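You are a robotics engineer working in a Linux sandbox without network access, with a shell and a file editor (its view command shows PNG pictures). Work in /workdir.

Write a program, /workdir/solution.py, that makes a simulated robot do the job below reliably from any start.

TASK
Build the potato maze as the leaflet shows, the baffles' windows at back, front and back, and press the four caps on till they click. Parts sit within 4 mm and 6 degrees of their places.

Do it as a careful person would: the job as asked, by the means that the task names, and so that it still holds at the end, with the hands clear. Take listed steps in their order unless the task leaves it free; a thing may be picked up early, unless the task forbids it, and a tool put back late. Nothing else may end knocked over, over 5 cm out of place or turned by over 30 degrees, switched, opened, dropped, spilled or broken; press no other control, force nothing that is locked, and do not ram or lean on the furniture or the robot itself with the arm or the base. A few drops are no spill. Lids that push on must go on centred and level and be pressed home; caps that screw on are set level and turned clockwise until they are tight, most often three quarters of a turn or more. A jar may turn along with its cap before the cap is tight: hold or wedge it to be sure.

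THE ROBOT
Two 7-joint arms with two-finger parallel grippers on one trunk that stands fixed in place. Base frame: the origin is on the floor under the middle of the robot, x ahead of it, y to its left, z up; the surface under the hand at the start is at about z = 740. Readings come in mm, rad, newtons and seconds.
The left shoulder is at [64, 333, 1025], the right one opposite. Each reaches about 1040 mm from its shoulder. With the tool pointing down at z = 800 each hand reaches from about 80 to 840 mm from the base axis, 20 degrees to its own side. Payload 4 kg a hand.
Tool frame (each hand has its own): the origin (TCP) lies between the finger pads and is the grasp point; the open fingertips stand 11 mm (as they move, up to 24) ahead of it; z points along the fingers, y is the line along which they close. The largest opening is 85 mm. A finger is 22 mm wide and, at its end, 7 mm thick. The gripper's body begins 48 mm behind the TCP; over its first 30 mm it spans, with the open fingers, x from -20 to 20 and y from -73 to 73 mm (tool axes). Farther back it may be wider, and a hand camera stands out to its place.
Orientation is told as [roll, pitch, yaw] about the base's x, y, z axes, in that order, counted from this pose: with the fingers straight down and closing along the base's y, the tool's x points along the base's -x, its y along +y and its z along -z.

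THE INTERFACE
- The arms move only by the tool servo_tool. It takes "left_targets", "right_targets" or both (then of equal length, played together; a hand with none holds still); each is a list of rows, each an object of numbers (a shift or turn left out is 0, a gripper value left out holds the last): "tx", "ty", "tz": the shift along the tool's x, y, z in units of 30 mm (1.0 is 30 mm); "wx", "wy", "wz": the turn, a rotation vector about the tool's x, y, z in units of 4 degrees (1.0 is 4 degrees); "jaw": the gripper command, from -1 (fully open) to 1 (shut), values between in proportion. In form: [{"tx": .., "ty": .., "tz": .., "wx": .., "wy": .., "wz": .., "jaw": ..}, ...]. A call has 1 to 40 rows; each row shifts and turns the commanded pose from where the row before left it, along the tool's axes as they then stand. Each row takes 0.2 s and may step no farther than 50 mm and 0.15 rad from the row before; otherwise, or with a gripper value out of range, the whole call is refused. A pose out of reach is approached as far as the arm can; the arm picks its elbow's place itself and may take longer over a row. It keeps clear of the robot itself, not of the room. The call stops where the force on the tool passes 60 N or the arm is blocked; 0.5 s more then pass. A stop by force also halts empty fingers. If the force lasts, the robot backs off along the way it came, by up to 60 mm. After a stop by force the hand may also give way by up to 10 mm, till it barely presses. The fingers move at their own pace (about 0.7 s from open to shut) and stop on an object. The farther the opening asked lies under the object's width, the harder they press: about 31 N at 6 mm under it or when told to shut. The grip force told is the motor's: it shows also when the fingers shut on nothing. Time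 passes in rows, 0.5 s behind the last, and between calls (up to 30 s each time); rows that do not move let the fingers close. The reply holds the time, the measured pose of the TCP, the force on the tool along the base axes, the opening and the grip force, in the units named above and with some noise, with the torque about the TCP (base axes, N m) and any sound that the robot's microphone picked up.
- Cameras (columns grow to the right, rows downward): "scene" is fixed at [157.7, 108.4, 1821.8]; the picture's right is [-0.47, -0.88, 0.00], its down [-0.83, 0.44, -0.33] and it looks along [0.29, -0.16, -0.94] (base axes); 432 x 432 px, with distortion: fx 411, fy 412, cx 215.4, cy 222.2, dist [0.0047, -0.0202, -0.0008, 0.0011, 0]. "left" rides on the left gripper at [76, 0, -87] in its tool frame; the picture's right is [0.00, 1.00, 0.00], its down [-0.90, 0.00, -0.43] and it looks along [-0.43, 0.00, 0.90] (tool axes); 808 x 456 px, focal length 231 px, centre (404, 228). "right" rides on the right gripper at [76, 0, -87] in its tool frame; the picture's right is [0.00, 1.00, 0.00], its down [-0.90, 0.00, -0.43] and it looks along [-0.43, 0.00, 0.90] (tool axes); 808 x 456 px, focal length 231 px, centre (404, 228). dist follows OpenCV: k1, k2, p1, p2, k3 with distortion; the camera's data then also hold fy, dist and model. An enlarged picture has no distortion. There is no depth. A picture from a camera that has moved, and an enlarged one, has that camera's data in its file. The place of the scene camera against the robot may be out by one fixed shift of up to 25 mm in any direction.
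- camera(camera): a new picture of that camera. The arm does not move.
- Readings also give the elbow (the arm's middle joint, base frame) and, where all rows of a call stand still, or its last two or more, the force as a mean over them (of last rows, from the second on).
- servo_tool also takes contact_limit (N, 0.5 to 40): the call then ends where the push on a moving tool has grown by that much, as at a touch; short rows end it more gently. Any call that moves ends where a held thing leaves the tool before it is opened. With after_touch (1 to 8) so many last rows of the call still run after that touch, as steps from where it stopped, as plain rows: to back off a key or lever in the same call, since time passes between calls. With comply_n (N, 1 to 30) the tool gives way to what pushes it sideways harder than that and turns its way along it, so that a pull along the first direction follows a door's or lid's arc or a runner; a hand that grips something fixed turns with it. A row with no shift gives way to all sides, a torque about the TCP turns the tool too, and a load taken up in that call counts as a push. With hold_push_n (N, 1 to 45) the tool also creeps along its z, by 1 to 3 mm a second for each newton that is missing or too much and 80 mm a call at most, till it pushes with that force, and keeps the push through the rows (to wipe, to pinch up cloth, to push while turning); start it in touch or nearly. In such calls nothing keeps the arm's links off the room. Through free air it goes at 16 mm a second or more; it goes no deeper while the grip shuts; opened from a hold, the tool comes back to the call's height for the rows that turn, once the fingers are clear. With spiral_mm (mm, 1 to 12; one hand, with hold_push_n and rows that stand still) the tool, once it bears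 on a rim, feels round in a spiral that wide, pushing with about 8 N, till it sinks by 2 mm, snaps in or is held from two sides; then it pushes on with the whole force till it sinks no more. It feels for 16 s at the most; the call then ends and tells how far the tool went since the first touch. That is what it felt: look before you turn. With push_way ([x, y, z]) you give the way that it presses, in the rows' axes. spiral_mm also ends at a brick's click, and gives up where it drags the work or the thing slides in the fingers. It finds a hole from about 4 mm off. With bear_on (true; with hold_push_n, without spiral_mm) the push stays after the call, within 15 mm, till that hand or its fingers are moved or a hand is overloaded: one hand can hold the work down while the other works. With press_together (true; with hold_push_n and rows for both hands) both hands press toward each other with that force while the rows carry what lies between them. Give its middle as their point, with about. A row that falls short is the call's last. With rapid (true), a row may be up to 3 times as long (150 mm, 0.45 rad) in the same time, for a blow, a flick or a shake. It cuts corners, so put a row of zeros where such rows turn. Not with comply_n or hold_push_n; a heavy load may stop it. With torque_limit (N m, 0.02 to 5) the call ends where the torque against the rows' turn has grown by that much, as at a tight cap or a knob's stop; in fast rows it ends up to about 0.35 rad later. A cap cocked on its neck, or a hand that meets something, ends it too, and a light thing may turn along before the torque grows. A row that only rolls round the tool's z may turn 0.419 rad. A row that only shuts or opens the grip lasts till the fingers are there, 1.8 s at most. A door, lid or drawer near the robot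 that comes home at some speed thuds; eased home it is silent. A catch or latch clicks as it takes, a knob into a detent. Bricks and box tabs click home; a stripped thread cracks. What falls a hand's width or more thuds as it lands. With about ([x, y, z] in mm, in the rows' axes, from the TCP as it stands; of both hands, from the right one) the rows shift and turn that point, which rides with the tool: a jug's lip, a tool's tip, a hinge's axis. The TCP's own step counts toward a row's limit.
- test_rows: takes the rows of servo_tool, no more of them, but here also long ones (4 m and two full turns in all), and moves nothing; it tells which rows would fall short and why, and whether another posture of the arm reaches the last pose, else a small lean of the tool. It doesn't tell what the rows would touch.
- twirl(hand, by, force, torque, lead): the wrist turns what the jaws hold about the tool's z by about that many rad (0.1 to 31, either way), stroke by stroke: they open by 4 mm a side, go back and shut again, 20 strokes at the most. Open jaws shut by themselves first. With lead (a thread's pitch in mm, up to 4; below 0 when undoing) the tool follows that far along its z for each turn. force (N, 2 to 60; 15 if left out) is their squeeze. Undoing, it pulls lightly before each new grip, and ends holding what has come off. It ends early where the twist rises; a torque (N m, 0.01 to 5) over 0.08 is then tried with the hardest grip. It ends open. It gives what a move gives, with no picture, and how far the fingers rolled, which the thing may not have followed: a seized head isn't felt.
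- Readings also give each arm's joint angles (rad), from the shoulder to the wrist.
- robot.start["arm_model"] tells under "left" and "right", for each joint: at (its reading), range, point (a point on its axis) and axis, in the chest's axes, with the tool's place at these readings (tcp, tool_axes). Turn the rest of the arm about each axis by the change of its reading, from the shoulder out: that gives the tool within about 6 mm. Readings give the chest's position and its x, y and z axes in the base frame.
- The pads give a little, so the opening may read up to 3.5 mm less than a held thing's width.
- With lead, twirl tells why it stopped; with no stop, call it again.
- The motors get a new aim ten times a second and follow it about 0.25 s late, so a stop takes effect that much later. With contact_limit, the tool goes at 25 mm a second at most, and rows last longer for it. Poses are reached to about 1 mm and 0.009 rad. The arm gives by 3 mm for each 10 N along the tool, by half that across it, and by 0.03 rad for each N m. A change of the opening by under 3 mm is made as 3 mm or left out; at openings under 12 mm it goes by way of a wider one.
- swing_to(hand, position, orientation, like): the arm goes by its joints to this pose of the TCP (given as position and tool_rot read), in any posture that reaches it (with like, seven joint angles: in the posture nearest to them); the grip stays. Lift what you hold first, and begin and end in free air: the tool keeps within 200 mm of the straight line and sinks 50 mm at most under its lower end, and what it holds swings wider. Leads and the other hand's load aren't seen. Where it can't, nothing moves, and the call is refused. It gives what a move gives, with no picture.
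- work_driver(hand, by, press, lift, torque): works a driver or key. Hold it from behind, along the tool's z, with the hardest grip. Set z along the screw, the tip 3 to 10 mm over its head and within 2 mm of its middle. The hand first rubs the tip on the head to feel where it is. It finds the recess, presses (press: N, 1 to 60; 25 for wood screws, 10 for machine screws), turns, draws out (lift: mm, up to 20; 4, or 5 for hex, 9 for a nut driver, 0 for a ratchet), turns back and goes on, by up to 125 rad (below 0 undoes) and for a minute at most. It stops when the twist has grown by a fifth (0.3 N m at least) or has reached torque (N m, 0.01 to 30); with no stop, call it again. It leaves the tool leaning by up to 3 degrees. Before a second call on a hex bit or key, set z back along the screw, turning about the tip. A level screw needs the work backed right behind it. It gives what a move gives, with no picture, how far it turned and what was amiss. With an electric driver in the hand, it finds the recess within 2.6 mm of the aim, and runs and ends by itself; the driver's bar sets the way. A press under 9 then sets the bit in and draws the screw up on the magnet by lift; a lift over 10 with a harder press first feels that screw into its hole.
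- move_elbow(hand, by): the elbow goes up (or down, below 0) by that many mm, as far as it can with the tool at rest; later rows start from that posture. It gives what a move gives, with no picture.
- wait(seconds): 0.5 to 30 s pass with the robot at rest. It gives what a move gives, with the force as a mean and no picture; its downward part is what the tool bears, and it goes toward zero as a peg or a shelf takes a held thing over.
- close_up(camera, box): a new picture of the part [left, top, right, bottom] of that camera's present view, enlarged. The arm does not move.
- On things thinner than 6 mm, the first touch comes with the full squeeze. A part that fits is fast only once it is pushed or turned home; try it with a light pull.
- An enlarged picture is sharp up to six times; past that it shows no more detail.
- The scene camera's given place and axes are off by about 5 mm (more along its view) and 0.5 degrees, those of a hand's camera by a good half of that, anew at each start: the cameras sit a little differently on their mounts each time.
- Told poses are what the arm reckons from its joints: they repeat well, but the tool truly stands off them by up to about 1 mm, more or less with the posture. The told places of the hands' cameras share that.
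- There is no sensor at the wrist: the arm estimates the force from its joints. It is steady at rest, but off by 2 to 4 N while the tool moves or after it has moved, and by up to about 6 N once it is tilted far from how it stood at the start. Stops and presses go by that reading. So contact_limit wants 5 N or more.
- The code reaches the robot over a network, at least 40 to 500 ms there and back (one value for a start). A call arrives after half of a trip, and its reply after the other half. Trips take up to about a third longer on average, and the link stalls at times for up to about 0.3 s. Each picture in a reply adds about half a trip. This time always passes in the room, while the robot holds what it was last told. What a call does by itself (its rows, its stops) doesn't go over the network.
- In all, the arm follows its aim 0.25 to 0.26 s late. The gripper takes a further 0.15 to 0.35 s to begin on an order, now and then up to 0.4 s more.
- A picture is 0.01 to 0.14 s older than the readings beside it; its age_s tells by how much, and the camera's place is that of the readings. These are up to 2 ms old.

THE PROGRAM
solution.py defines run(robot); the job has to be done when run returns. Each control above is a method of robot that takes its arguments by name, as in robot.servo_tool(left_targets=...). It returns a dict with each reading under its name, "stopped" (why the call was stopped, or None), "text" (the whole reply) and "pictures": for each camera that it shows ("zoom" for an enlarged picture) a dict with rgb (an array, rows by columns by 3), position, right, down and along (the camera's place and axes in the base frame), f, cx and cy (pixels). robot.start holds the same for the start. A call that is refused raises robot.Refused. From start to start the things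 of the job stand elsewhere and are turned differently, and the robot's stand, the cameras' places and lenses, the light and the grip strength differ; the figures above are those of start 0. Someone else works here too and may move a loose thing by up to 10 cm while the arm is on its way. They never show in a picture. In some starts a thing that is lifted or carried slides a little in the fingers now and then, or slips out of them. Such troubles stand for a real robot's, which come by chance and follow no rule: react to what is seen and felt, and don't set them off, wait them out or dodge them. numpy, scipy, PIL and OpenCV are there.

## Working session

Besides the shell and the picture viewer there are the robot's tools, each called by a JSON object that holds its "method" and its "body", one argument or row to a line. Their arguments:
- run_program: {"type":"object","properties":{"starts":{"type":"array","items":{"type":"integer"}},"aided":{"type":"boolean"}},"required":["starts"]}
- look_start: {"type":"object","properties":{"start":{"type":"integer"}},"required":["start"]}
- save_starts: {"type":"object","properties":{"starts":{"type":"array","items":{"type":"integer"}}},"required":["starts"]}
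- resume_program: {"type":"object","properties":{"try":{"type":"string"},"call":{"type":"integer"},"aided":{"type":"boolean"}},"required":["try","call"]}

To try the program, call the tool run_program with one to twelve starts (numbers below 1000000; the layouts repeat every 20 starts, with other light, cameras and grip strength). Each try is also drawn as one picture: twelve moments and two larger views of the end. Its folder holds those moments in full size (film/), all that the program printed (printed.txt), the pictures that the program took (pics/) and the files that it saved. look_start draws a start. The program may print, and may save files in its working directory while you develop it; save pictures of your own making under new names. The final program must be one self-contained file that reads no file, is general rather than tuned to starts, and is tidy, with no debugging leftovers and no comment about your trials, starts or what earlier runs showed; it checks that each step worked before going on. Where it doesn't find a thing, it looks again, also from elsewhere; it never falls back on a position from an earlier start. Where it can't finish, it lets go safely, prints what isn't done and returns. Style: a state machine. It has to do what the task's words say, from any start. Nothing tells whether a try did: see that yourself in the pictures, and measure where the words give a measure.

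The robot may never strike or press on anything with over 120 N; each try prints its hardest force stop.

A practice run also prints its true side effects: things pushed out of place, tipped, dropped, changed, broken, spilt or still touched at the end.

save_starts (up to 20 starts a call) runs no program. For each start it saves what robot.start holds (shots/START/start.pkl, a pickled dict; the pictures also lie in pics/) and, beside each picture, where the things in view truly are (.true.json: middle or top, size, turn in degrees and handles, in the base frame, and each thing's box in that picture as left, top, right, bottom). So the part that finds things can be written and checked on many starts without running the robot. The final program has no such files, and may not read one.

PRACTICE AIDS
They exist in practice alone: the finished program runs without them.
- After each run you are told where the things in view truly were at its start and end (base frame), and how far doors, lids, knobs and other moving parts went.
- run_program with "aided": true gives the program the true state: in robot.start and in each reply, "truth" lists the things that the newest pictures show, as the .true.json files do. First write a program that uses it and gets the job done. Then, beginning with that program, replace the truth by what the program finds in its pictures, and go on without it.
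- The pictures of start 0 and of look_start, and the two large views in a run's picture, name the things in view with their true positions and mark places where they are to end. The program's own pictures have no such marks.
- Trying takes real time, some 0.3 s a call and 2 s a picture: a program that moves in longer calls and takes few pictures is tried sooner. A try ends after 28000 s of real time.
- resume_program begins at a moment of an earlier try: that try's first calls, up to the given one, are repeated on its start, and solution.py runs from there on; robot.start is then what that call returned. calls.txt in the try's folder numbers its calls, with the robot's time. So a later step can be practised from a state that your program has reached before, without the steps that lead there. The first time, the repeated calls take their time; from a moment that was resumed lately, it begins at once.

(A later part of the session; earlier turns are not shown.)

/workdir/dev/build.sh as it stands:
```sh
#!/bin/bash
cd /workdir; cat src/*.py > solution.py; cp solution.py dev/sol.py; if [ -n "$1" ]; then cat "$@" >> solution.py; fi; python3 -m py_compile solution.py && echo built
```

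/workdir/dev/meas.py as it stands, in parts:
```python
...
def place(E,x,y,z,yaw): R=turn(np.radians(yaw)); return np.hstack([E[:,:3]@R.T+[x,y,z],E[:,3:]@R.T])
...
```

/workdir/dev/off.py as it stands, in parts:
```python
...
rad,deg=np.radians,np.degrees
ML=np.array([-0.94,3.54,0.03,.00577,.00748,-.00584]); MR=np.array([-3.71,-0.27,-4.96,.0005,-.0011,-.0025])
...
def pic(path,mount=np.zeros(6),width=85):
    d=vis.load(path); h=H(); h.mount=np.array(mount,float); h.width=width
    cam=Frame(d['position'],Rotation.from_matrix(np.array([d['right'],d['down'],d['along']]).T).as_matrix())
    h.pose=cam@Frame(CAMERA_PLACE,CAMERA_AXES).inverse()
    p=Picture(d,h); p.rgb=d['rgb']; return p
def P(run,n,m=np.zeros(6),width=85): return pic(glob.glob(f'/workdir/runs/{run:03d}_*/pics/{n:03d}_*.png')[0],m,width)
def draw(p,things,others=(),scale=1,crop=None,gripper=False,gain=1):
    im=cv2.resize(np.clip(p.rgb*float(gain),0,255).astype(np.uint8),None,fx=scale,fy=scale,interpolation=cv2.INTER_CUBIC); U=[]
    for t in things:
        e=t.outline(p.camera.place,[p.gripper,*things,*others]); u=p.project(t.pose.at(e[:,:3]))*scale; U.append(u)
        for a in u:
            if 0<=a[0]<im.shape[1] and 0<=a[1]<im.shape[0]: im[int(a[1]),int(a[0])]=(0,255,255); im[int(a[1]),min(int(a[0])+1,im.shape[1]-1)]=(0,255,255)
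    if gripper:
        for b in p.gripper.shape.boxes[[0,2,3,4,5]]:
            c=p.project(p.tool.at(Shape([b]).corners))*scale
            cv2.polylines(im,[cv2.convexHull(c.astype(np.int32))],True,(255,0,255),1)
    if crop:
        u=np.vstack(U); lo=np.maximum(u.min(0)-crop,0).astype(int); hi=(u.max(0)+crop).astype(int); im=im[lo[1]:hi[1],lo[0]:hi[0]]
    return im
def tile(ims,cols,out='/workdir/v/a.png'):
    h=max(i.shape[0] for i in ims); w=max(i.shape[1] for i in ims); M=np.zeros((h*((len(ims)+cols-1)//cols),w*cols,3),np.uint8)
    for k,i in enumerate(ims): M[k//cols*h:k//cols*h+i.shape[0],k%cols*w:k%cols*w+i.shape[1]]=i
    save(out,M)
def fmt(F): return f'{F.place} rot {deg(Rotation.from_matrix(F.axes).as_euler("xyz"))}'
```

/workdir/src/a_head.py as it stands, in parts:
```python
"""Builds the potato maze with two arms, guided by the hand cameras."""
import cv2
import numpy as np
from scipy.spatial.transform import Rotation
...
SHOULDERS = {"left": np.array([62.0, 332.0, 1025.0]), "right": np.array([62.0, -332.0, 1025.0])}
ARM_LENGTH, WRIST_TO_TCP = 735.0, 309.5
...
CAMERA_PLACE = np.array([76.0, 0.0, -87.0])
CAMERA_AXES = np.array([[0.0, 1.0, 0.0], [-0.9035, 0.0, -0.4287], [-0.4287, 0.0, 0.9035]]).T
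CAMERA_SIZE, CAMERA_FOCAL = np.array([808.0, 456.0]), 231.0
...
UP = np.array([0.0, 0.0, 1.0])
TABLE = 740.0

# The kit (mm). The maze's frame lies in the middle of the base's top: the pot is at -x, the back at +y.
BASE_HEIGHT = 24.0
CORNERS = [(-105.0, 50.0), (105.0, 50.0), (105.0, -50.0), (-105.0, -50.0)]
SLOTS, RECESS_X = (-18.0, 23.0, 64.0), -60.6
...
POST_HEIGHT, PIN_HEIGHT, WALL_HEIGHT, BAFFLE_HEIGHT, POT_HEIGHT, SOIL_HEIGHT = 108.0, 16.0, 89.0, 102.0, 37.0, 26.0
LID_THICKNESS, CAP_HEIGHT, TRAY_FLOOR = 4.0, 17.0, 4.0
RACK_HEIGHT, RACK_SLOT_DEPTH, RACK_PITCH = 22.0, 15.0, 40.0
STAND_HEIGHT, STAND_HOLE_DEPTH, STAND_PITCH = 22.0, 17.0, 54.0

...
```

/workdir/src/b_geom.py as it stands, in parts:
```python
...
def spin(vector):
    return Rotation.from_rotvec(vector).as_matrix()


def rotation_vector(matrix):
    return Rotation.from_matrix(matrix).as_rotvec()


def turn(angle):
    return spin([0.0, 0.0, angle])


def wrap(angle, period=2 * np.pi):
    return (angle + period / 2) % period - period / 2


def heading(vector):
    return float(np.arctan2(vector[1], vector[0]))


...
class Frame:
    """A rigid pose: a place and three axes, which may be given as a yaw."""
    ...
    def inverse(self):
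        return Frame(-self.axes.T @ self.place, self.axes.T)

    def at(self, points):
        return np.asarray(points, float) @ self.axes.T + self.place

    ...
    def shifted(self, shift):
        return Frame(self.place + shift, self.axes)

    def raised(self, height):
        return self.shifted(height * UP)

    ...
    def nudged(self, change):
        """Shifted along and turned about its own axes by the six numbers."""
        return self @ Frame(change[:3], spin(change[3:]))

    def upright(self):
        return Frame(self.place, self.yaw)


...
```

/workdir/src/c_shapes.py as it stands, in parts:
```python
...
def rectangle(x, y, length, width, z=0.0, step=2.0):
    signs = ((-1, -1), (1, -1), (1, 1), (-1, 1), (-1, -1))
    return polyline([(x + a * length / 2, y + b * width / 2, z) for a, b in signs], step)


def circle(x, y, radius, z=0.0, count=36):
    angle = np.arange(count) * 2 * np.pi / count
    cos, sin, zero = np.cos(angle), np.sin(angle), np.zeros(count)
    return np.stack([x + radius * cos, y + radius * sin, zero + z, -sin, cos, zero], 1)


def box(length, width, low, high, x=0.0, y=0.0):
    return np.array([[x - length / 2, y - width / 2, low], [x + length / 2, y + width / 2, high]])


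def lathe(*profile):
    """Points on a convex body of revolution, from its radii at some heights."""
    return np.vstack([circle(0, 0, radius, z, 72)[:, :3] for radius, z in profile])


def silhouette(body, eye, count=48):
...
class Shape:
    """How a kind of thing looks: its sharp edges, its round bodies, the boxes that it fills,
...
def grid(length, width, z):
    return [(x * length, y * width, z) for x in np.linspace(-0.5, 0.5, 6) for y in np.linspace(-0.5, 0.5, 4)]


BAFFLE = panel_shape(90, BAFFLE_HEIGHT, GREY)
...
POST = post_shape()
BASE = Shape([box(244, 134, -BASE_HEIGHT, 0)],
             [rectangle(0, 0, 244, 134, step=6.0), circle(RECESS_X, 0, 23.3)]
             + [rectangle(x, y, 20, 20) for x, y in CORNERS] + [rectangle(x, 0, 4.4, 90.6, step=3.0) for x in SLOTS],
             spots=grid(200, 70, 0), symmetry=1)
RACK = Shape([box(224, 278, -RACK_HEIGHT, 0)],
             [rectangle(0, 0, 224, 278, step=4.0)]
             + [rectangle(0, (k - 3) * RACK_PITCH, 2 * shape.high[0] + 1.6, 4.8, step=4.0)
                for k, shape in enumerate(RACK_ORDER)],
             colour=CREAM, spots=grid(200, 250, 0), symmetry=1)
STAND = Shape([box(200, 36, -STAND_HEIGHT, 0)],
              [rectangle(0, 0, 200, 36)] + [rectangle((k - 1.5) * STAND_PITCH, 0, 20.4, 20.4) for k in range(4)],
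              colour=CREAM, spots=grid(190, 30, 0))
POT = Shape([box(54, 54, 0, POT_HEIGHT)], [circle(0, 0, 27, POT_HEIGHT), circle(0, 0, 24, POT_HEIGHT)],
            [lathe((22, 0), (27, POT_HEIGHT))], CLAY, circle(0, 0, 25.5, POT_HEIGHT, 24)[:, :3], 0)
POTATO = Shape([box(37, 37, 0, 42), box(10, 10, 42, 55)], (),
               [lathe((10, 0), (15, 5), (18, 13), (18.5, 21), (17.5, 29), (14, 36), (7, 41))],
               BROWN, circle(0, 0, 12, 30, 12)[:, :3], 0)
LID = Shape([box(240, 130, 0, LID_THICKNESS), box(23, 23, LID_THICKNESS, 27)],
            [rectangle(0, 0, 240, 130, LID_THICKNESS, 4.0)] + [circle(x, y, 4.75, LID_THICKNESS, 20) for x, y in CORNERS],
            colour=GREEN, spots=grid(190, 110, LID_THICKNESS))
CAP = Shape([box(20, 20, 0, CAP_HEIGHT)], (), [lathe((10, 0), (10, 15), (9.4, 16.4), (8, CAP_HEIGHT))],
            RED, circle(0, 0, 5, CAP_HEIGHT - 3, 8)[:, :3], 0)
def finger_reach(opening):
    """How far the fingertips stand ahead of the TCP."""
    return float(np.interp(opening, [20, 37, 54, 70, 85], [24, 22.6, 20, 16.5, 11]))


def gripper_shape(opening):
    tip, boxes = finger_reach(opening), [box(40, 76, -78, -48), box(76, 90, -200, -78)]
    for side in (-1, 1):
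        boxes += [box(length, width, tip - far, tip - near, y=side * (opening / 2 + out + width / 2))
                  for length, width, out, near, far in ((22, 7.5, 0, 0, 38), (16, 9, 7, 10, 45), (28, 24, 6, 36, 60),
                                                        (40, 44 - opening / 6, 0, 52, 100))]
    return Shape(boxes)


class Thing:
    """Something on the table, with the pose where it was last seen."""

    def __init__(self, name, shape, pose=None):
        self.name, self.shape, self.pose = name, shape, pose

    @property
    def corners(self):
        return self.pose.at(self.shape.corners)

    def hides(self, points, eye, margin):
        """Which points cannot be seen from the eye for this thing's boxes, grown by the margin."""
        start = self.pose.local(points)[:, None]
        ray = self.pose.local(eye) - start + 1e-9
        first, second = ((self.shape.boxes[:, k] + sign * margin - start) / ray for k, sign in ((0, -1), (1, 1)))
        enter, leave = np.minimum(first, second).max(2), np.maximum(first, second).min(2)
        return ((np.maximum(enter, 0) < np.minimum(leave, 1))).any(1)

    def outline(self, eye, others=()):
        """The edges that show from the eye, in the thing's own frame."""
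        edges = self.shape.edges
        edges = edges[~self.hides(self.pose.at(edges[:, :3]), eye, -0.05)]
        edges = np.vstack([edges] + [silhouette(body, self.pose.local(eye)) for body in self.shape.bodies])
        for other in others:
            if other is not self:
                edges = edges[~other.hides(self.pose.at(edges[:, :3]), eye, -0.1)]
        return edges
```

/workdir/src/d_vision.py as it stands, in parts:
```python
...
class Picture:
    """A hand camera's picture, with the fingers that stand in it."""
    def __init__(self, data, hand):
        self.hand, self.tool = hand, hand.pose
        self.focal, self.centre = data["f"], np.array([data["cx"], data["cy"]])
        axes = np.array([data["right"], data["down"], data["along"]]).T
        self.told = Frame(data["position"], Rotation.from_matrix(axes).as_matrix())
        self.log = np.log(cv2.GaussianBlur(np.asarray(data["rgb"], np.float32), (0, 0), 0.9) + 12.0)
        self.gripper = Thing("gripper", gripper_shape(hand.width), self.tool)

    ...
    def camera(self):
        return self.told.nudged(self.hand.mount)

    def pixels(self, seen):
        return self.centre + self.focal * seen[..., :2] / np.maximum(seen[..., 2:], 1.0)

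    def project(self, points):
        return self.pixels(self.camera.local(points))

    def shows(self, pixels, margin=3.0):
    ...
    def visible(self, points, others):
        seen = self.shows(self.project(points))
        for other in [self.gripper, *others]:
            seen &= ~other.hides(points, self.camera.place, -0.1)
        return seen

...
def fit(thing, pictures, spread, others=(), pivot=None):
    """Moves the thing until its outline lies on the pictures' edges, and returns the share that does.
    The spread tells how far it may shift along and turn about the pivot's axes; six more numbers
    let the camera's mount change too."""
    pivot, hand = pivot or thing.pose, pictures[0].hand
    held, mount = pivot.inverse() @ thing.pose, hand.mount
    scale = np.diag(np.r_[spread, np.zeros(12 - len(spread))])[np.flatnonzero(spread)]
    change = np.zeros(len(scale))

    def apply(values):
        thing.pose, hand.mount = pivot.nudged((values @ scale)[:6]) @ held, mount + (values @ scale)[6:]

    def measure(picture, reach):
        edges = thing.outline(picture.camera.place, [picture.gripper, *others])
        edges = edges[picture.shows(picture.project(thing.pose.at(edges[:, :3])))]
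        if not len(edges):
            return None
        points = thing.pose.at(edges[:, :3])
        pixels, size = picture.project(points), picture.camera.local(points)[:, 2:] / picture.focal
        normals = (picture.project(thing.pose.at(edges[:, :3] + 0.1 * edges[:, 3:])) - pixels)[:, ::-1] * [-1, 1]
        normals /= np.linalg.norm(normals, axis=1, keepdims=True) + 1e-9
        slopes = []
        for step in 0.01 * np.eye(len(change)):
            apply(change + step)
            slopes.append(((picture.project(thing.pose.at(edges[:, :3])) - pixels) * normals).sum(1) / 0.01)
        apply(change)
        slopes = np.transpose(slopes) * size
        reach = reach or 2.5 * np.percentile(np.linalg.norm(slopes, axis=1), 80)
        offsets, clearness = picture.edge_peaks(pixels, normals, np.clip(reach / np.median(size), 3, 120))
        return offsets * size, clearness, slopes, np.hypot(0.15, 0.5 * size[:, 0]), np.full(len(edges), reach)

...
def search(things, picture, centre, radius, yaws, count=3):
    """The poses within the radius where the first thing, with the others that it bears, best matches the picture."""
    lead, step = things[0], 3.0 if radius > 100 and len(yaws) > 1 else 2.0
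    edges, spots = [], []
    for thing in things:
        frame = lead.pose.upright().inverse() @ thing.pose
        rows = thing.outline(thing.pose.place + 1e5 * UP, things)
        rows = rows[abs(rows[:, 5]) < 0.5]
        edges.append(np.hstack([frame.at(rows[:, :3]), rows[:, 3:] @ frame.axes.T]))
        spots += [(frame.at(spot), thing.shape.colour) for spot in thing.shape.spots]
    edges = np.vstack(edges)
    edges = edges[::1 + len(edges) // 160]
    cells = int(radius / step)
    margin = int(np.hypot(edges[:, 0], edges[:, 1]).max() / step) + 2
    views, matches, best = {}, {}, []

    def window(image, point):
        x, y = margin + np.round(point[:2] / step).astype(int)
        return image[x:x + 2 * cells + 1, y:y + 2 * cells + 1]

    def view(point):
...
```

View /workdir/v/a.png

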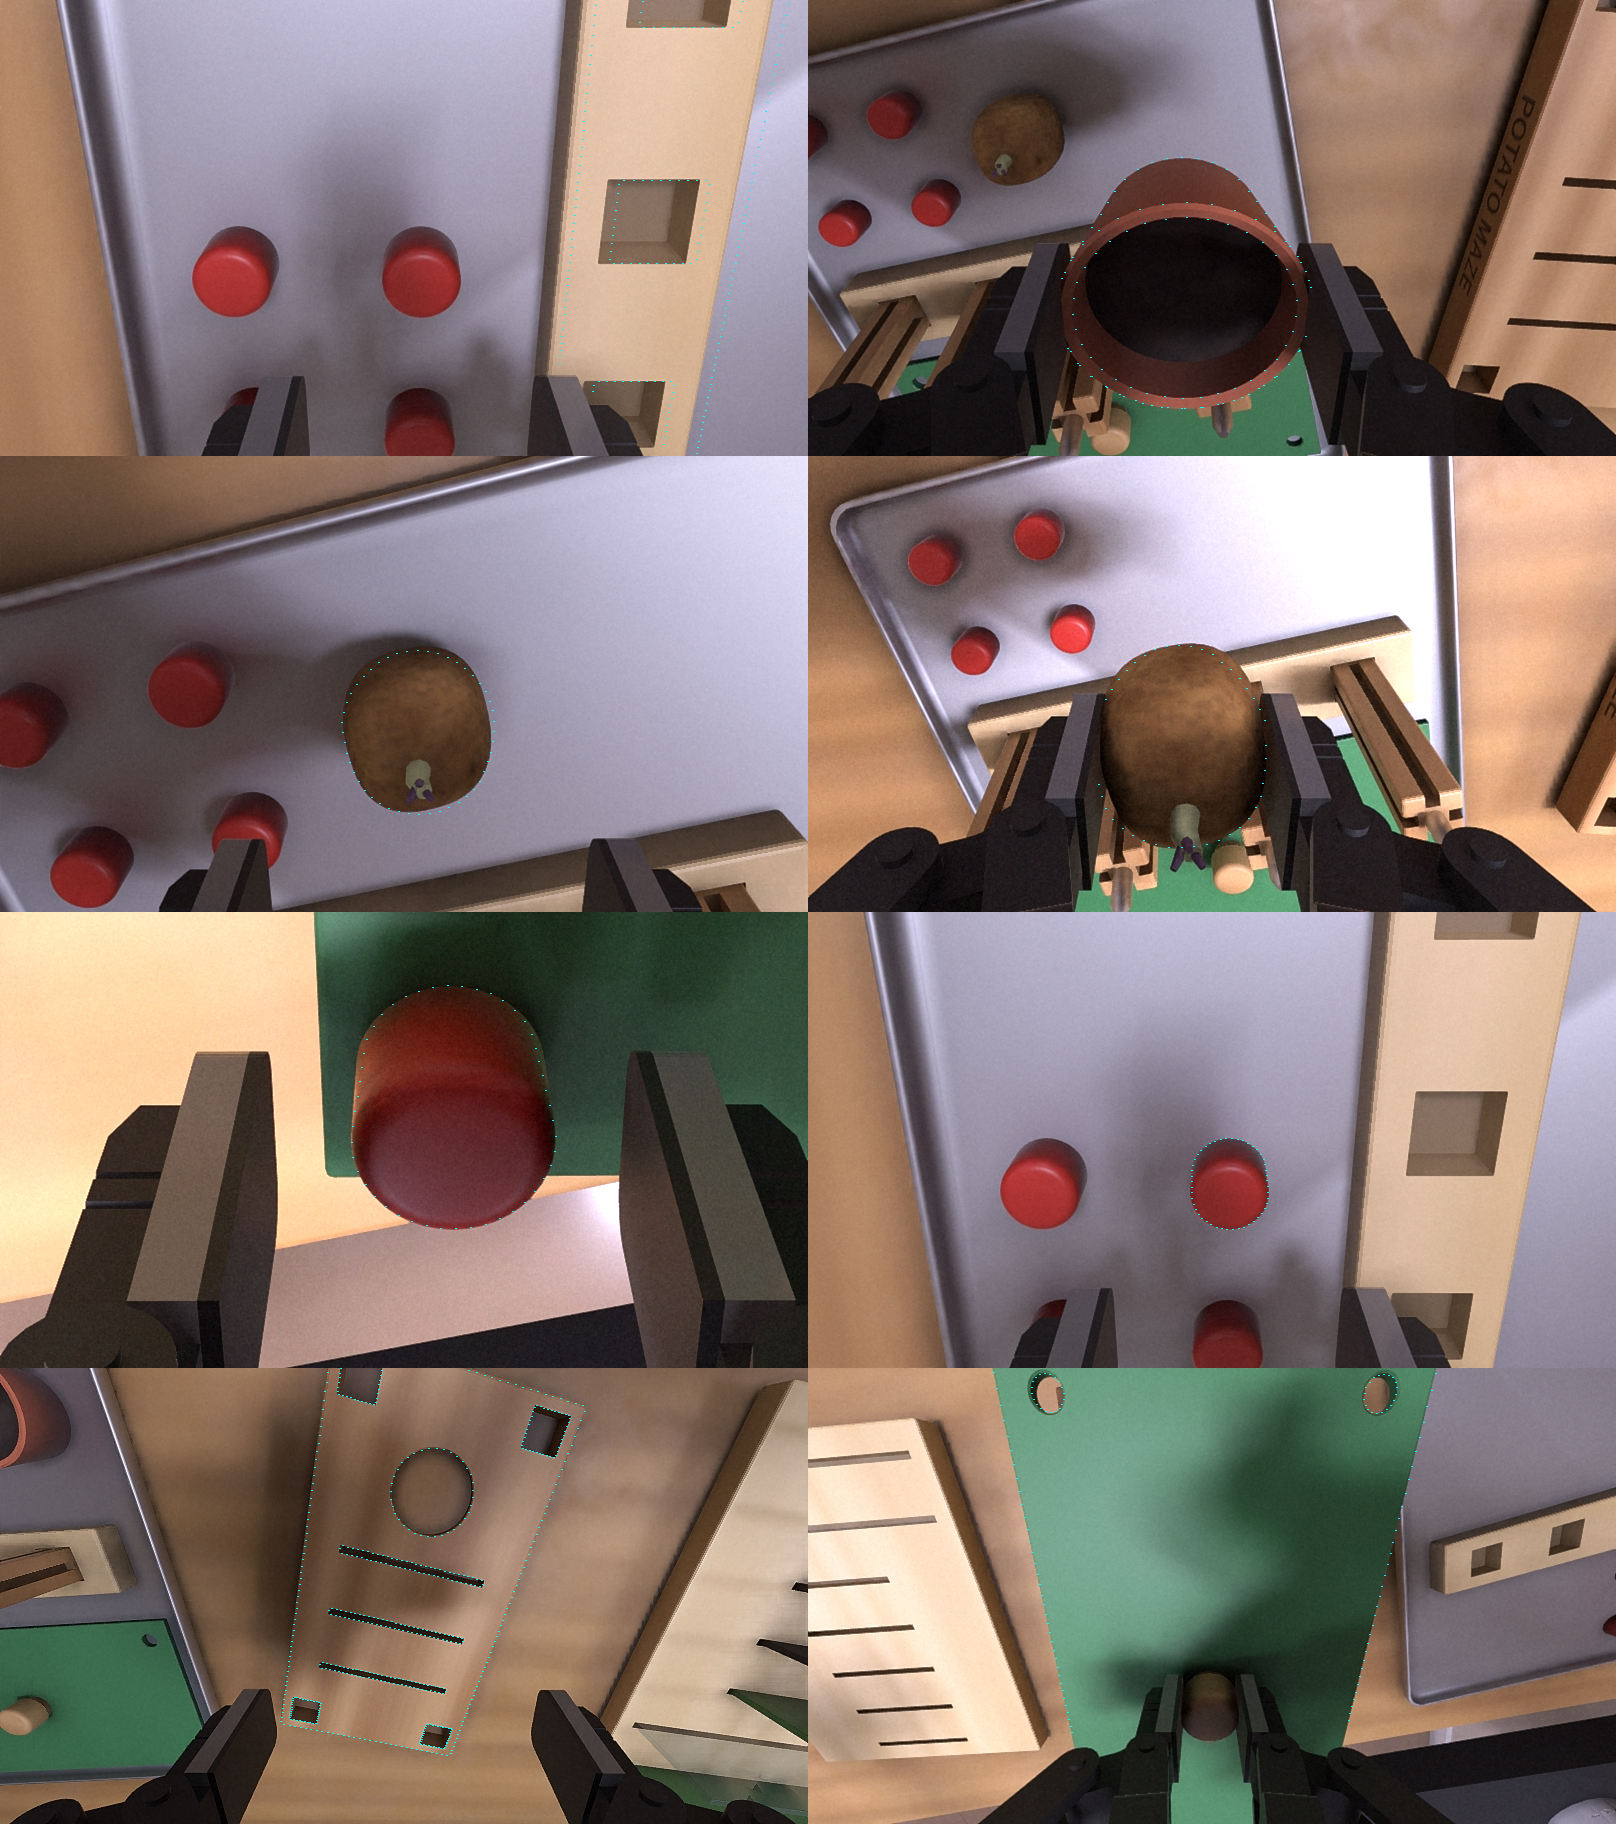

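```bash
cd /workdir && python3 - <<'E'
import re
def sub(path,a,b,n=1):
    s=open(path).read(); assert a in s,(path,a); open(path,'w').write(s.replace(a,b) if n==0 else s.replace(a,b,n))
sub('src/a_head.py','import cv2\n','import copy\n\nimport cv2\n')
sub('src/a_head.py','STAND_HEIGHT, STAND_HOLE_DEPTH, STAND_PITCH = 22.0, 17.0, 54.0','STAND_HEIGHT, STAND_HOLE_DEPTH, STAND_PITCH = 25.0, 16.0, 54.0')
sub('src/a_head.py','TABLE = 740.0\n','TABLE = 740.0\nFREE_AIR = TABLE + 152.0  # nothing of the kit stands this high\n')
c='src/c_shapes.py'
sub(c,'rectangle(0, 0, 244, 134, step=6.0)','rectangle(0, 0, 241.8, 131.9, step=5.0)')
sub(c,'2 * shape.high[0] + 1.6, 4.8, step=4.0','2 * shape.high[0] + 2, 5, step=4.0')
sub(c,'[rectangle(0, 0, 224, 278, step=4.0)]','[rectangle(0, 0, 224, 279, step=4.0)]')
sub(c,'box(200, 36, -STAND_HEIGHT, 0)','box(221, 40, -STAND_HEIGHT, 0)')
sub(c,'[rectangle(0, 0, 200, 36)] + [rectangle((k - 1.5) * STAND_PITCH, 0, 20.4, 20.4) for k in range(4)]','[rectangle(0, 0, 221, 40)] + [rectangle((k - 1.5) * STAND_PITCH, 0, 20.8, 20.8) for k in range(4)]')
sub(c,'spots=grid(190, 30, 0)','spots=grid(210, 32, 0)')
sub(c,'circle(0, 0, 24, POT_HEIGHT)','circle(0, 0, 23.8, POT_HEIGHT)'); sub(c,'lathe((22, 0), (27','lathe((20.7, 0), (27')
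sub(c,'lathe((10, 0), (15, 5), (18, 13), (18.5, 21), (17.5, 29), (14, 36), (7, 41))','lathe((13.5, 0), (17, 6), (18.8, 14), (18.8, 24), (16.3, 35), (7, 41.5))')
sub(c,'lathe((10, 0), (10, 15), (9.4, 16.4), (8, CAP_HEIGHT))','lathe((9.3, 0), (10, 1.2), (10, 14.8), (9.3, 16.4), (7.8, CAP_HEIGHT))')
sub(c,'[rectangle(0, 0, 240, 130, LID_THICKNESS, 4.0)] + [circle(x, y, 4.75, LID_THICKNESS, 20) for x, y in CORNERS]','[rectangle(0, 0, 240, 130, z, 4.0) for z in (0, LID_THICKNESS)]\n            + [circle(x, y, 4.75, LID_THICKNESS, 20) for x, y in CORNERS]')
s=open(c).read(); s=s[:s.index('def gripper_shape')]+'''def gripper_shape(opening):
    tip, boxes = finger_reach(opening), [box(30, 76, -78, -48), box(76, 90, -200, -78)]
    for side in (-1, 1):
        for length, width, out, near, far in ((22, 7.5, 0, 0, 38), (16, 9, 7, 8, 45), (28, 24, 6, 40, 60),
                                              (36, 44 - opening / 6, 0, 60, 100)):
            boxes.append(box(length, width, tip - far, tip - near, y=side * (opening / 2 + out + width / 2)))
    return Shape(boxes)


def gripper_skin(opening):
    """Points on the lower faces of the gripper and of its camera."""
    boxes = [*gripper_shape(opening).boxes, box(66, 50, -125, -70, x=72)]
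    return np.vstack([np.stack(np.meshgrid(*(np.linspace(low[k], high[k], 2 + int((high[k] - low[k]) / 10))
                                             for k in (0, 1)), high[2]), -1).reshape(-1, 3) for low, high in boxes])


class Thing:
    """Something of the kit, where it was last seen. It moves along with its holder: another thing or a hand."""

    def __init__(self, name, shape, offset=None, holder=None):
        self.name, self.shape, self.offset, self.holder = name, shape, offset, holder

    @property
    def pose(self):
        return self.holder.pose @ self.offset if self.holder else self.offset

    @pose.setter
    def pose(self, pose):
        self.offset = self.holder.pose.inverse() @ pose if self.holder else pose

    @property
    def corners(self):
        return self.pose.at(self.shape.corners)

    def pass_to(self, holder):
        pose, self.holder = self.pose, holder
        self.pose = pose

    def distance(self, points):
        local = self.pose.local(points)[..., None, :]
        outside = np.maximum(self.shape.boxes[:, 0] - local, local - self.shape.boxes[:, 1])
        return np.linalg.norm(np.maximum(outside, 0), axis=-1).min(-1)

    def hides(self, points, eye):
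        start = self.pose.local(points)[:, None]
        ray = self.pose.local(eye) - start + 1e-9
        first, second = (self.shape.boxes[:, 0] + 0.05 - start) / ray, (self.shape.boxes[:, 1] - 0.05 - start) / ray
        enter, leave = np.minimum(first, second).max(2), np.maximum(first, second).min(2)
        return (np.maximum(enter, 0) < np.minimum(leave, 1)).any(1)

    def outline(self, eye, others, members=()):
        """The edges of the thing, and of these members, that show from the eye, in the thing's own frame."""
        found = []
        for thing in (self, *members):
            pose, edges = thing.pose, thing.shape.edges
            edges = edges[~thing.hides(pose.at(edges[:, :3]), eye)]
            edges = np.vstack([edges] + [silhouette(body, pose.local(eye)) for body in thing.shape.bodies])
            for other in others:
                if other is not thing:
                    edges = edges[~other.hides(pose.at(edges[:, :3]), eye)]
            frame = self.pose.inverse() @ pose
            found.append(np.hstack([frame.at(edges[:, :3]), edges[:, 3:] @ frame.axes.T]))
        return np.vstack(found)
'''
open(c,'w').write(s)
v='src/d_vision.py'
sub(v,'other.hides(points, self.camera.place, -0.1)','other.hides(points, self.camera.place)')
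sub(v,'''    def pixels(self, seen):
        return self.centre + self.focal * seen[..., :2] / np.maximum(seen[..., 2:], 1.0)

    def project(self, points):
        return self.pixels(self.camera.local(points))
''','''    def carried_along(self):
        """The picture as if taken where the hand is now, which holds true for what is in the hand."""
        picture = copy.copy(self)
        picture.told = self.hand.pose @ self.gripper.pose.inverse() @ self.told
        picture.gripper = Thing("gripper", self.gripper.shape, self.hand.pose)
        return picture

    def project(self, points):
        seen = self.camera.local(points)
        return self.centre + self.focal * seen[..., :2] / np.maximum(seen[..., 2:], 1.0)
''')
sub(v,'self.hand, self.tool = hand, hand.pose','self.hand = hand')
sub(v,'gripper_shape(hand.width), self.tool)','gripper_shape(hand.width), hand.pose)')
sub(v,'''    change = np.zeros(len(scale))

    def apply''','''    change = np.zeros(len(scale))
    members = [other for other in others if other.holder is thing and other.shape in (POST, LID)]

    def apply''')
sub(v,'[picture.gripper, *others])\n        edges = edges[picture.shows','[picture.gripper, *others], members)\n        edges = edges[picture.shows')
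sub(v,'''        rows = thing.outline(thing.pose.place + 1e5 * UP, things)
        rows = rows[abs(rows[:, 5]) < 0.5]
        edges.append(np.hstack([frame.at(rows[:, :3]), rows[:, 3:] @ frame.axes.T]))
        spots += [(frame.at(spot), thing.shape.colour) for spot in thing.shape.spots]
    edges = np.vstack(edges)
    edges = edges[::1 + len(edges) // 160]
''','''        spots += [(frame.at(spot), thing.shape.colour) for spot in thing.shape.spots]
    edges = edges[abs(edges[:, 5]) < 0.5]
    edges = edges[::1 + len(edges) // 160]
''')
sub(v,'''    edges, spots = [], []
    for thing in things:
        frame = lead.pose.upright().inverse() @ thing.pose
''','''    edges, spots = lead.outline(lead.pose.at(1e5 * UP), things, things[1:]), []
    for thing in things:
        frame = lead.pose.inverse() @ thing.pose
''')
E
cat > src/e_hand.py <<'E'


# ---------------------------------------------------------------- the hands

class Setback(Exception):
    """Something did not work as it should."""


class Link:
    """The robot, with its newest readings and the clicks that it has heard."""

    def __init__(self, robot):
        self.robot, self.readings, self.clicks = robot, dict(robot.start), 0

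    def call(self, tool, **arguments):
        try:
            reply = getattr(self.robot, tool)(**arguments)
        except self.robot.Refused as refusal:
            raise Setback(f"the robot refused a call: {refusal}") from refusal
        self.readings.update(reply)
        heard = " ".join(line for line in reply["text"].splitlines() if "heard" in line)
        self.clicks += "snap" in heard or "click" in heard
        return reply


class Hand:
    """One arm with its gripper and its camera."""

    def __init__(self, link, side):
        self.link, self.side = link, side
        self.shoulder, self.outward = SHOULDERS[side], 1 if side == "left" else -1
        self.mount = np.zeros(6)
        self.forget_aim()

    def reading(self, name):
        return np.array(self.link.readings[f"{self.side}_{name}"], float)

    @property
    def pose(self):
        axes = Rotation.from_euler("xyz", self.reading("tool_rot")).as_matrix()
        return Frame(self.reading("position"), axes @ np.diag([-1.0, 1.0, -1.0]))

    @property
    def width(self):
        return float(self.reading("gripper_width"))

    def arm(self, pose):
        """From the shoulder to the wrist."""
        return pose.at([0.0, 0.0, -WRIST_TO_TCP]) - self.shoulder

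    def spare_reach(self, pose):
        return ARM_LENGTH - np.linalg.norm(self.arm(pose))

    def twist(self, pose):
        """The wrist's turn at a pose: 0 with the camera away from the shoulder. It cannot pass half a turn."""
        return wrap(pose.yaw - heading(self.arm(pose)))

    def within_reach(self, pose):
        """The pose, drawn towards the shoulder or away from it as far as the arm needs."""
        arm = self.arm(pose)
        distance = np.hypot(arm[0], arm[1])
        wanted = np.clip(distance, 280.0, np.sqrt((ARM_LENGTH - 30) ** 2 - arm[2] ** 2))
        return pose.shifted(arm * [1, 1, 0] * (wanted / distance - 1))

    def path(self, stops, speed):
        """Poses 0.2 s apart that lead through the stops, easing in and out of each leg."""
        poses, start = [], self.aim
        joint = -self.outward * self.reading("joint angles")[6]
        yaw = heading(self.arm(start)) + joint + wrap(self.twist(start) - joint)
        for stop, pace in zip(stops, np.broadcast_to(speed, len(stops))):
            end_yaw = heading(self.arm(stop)) + self.twist(stop)
            lean = rotation_vector((turn(end_yaw - yaw) @ start.axes).T @ stop.axes)
            length = max(np.linalg.norm(stop.place - start.place) / (0.2 * pace),
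                         np.hypot(end_yaw - yaw, 1.5 * np.linalg.norm(lean)) / 0.13)
            weights = np.ones(max(1, int(np.ceil(length))))
            if length > 2 and pace > 30:
                weights = np.r_[0.4, 0.7, weights[2:], 0.7, 0.4]
            for share in np.cumsum(weights) / weights.sum():
                axes = turn(share * (end_yaw - yaw)) @ start.axes @ spin(share * lean)
                poses.append(Frame(start.place + share * (stop.place - start.place), axes))
            start, yaw = stop, end_yaw
        return poses

    def forget_aim(self):
        self.aim, self.doubt = self.pose, np.diag([4.0] * 3 + [1e-4] * 3)

    def review_aim(self, shift):
        """Rows add up on the robot's commanded pose, which is not told: a Kalman filter keeps track of it."""
        lever = np.eye(6)
        lever[:3, 3:] = np.cross(shift, np.eye(3))
        doubt = lever @ self.doubt @ lever.T + np.diag([0.005] * 3 + [1e-8] * 3)
        error = np.r_[self.pose.place - self.aim.place, rotation_vector(self.pose.axes @ self.aim.axes.T)]
        spread = doubt + np.diag([0.16] * 3 + [6e-6, 6e-6, 1.2e-5])
        if error @ np.linalg.solve(spread, error) > 50:
            self.forget_aim()
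            return
        gain = doubt @ np.linalg.inv(spread)
        change = gain @ error
        self.aim = Frame(self.aim.place + change[:3], spin(change[3:]) @ self.aim.axes)
        self.doubt = doubt - gain @ doubt

    def servo(self, rows, **options):
        return self.link.call("servo_tool", **{f"{self.side}_targets": rows}, **options)["stopped"]

    def move(self, stops, speed, opening=None, **options):
        """Moves through the stops. Returns why the arm stopped early, or None."""
        poses, origin = self.path(stops, speed), self.aim.place
        for first in range(0, len(poses), 40):
            rows = []
            for pose in poses[first:first + 40]:
                step = self.aim.inverse() @ pose
                values = np.r_[step.place / 30.0, rotation_vector(step.axes) / np.radians(4)]
                rows.append(dict(zip(("tx", "ty", "tz", "wx", "wy", "wz"), values.tolist())))
                self.aim = pose
            if opening is not None:
                rows[0]["jaw"] = 1 - opening / 42.5
            stopped = self.servo(rows, **options)
            if stopped:
                self.forget_aim()
                return stopped
        self.review_aim(self.aim.place - origin)
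        return None

    def go(self, *stops, speed=200.0, **options):
        """Moves through the stops and makes sure that the hand has got there."""
        for legs in (stops, stops[-1:]):
            stopped = self.move(legs, speed, **options)
            miss = self.pose.inverse() @ stops[-1]
            distance = np.linalg.norm(miss.place) + 150 * np.linalg.norm(rotation_vector(miss.axes))
            if stopped or distance > 40:
                break
            if distance < 4:
                return
        if stopped or distance > 10:
            raise Setback(f"the {self.side} hand did not get where it should: {stopped or 'it fell short'}")

    def travel(self, goal, height, opening=None):
        """Goes up to the height, across to above the goal and, minding any touch, down to it."""
        above = goal.raised(max(0.0, height - goal.place[2]))
        rise = [self.aim.raised(height - self.aim.place[2])] if self.aim.place[2] < height - 1 else []
        if rise and opening is not None:
            self.go(*rise)
            rise = []
        self.go(*rise, above, opening=opening)
        if goal.place[2] < height - 1:
            self.go(goal, contact_limit=9)

    def jaws(self, opening):
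        self.servo([{"jaw": 1 - opening / 42.5}])

    def look(self, points=None, margin=6.0):
        """A picture, enlarged as far as it still shows the points."""
        if points is not None:
            seen = (self.pose @ Frame(CAMERA_PLACE, CAMERA_AXES)).nudged(self.mount).local(points)
            pixels = np.clip(CAMERA_SIZE / 2 + CAMERA_FOCAL * seen[:, :2] / np.maximum(seen[:, 2:], 1.0), 0, CAMERA_SIZE)
            low, high = pixels.min(0) - margin, pixels.max(0) + margin
            share = max(1 / 6, ((high - low) / CAMERA_SIZE).max())
            if share < 0.9:
                half = share * CAMERA_SIZE / 2
                middle = np.clip((low + high) / 2, half, CAMERA_SIZE - half)
                frame = np.round(np.r_[middle - half, middle + half]).astype(int).tolist()
                return Picture(self.link.call("close_up", camera=self.side, box=frame)["pictures"]["zoom"], self)
        return Picture(self.link.call("camera", camera=self.side)["pictures"][self.side], self)
E
dev/build.sh; sed -i 's/p.tool.at(/p.gripper.pose.at(/; s/p=Picture(d,h); p.rgb/p=Picture(d,h); p.tool=h.pose; p.rgb/' dev/off.py
cat > dev/t4.py <<'E'
from t2 import *
q=P(11,187,ML,4); b=Thing('b',BASE,Frame([455.04,59.48,764],rad(-13.515)))
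ps=[Thing('p',POST,Frame([x,y,-17]),b) for x,y in CORNERS]
bs=[Thing('f',BAFFLE,Frame([x,0,-14],np.pi/2*(1,-1,1)[k]),b) for k,x in enumerate(SLOTS)]
al=[b]+ps+bs
print(fit(b,[q],[2,2,.3,0,0,.01],al),fmt(b.pose))
for t in ps: print(fit(t,[q],[.2,.2,.3,.012,.012,.01],al),fmt(t.offset),t.offset.at([0,0,108]))
for t in bs: print(fit(t,[q],[.3,.2,.3,.04,.003,.003],al),fmt(t.offset))
from vis import grid as G
ims=[draw(q,al,scale=1)]
for t in bs[:1]:
    X,Z=np.meshgrid(np.arange(-50,50,.25),np.arange(107,-5,-.25)); y=2*np.sign(t.pose.local(q.camera.place)[1])
    u=(q.project(t.pose.at(np.stack([X,0*X+y,Z],-1)))-.5).astype(np.float32)
    ims.append(G(cv2.remap(q.rgb,u[...,0],u[...,1],cv2.INTER_CUBIC),(-50,50),(-5,107),.25,10))
tile(ims,2)
E
python3 dev/t4.py
```

```text
built
0.7725641268907317 [455.14  59.23 764.04] rot [  0.     0.   -13.47]
0.8929559197368462 [-104.97   50.01  -17.09] rot [ 0.22  0.55 -0.12] [-103.93   49.6    90.9 ]
0.4763439367499155 [104.98  50.02 -17.  ] rot [-0.2  -0.07 -0.02] [104.86  50.39  91.  ]
0.887905251818451 [105.01 -49.98 -17.02] rot [0.02 0.01 0.07] [105.04 -50.02  90.98]
0.9208347415691168 [-104.98  -50.01  -17.08] rot [0.06 0.42 0.01] [-104.19  -50.13   90.92]
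0.6057215349613597 [-17.99  -0.02 -14.03] rot [ 0.22 -0.02 89.98]
0.7498449236843907 [ 22.93  -0.44 -14.06] rot [ -3.87   0.13 -90.01]
0.9759845128566189 [ 63.94  -0.11 -14.12] rot [-3.82 -0.04 90.05]
```

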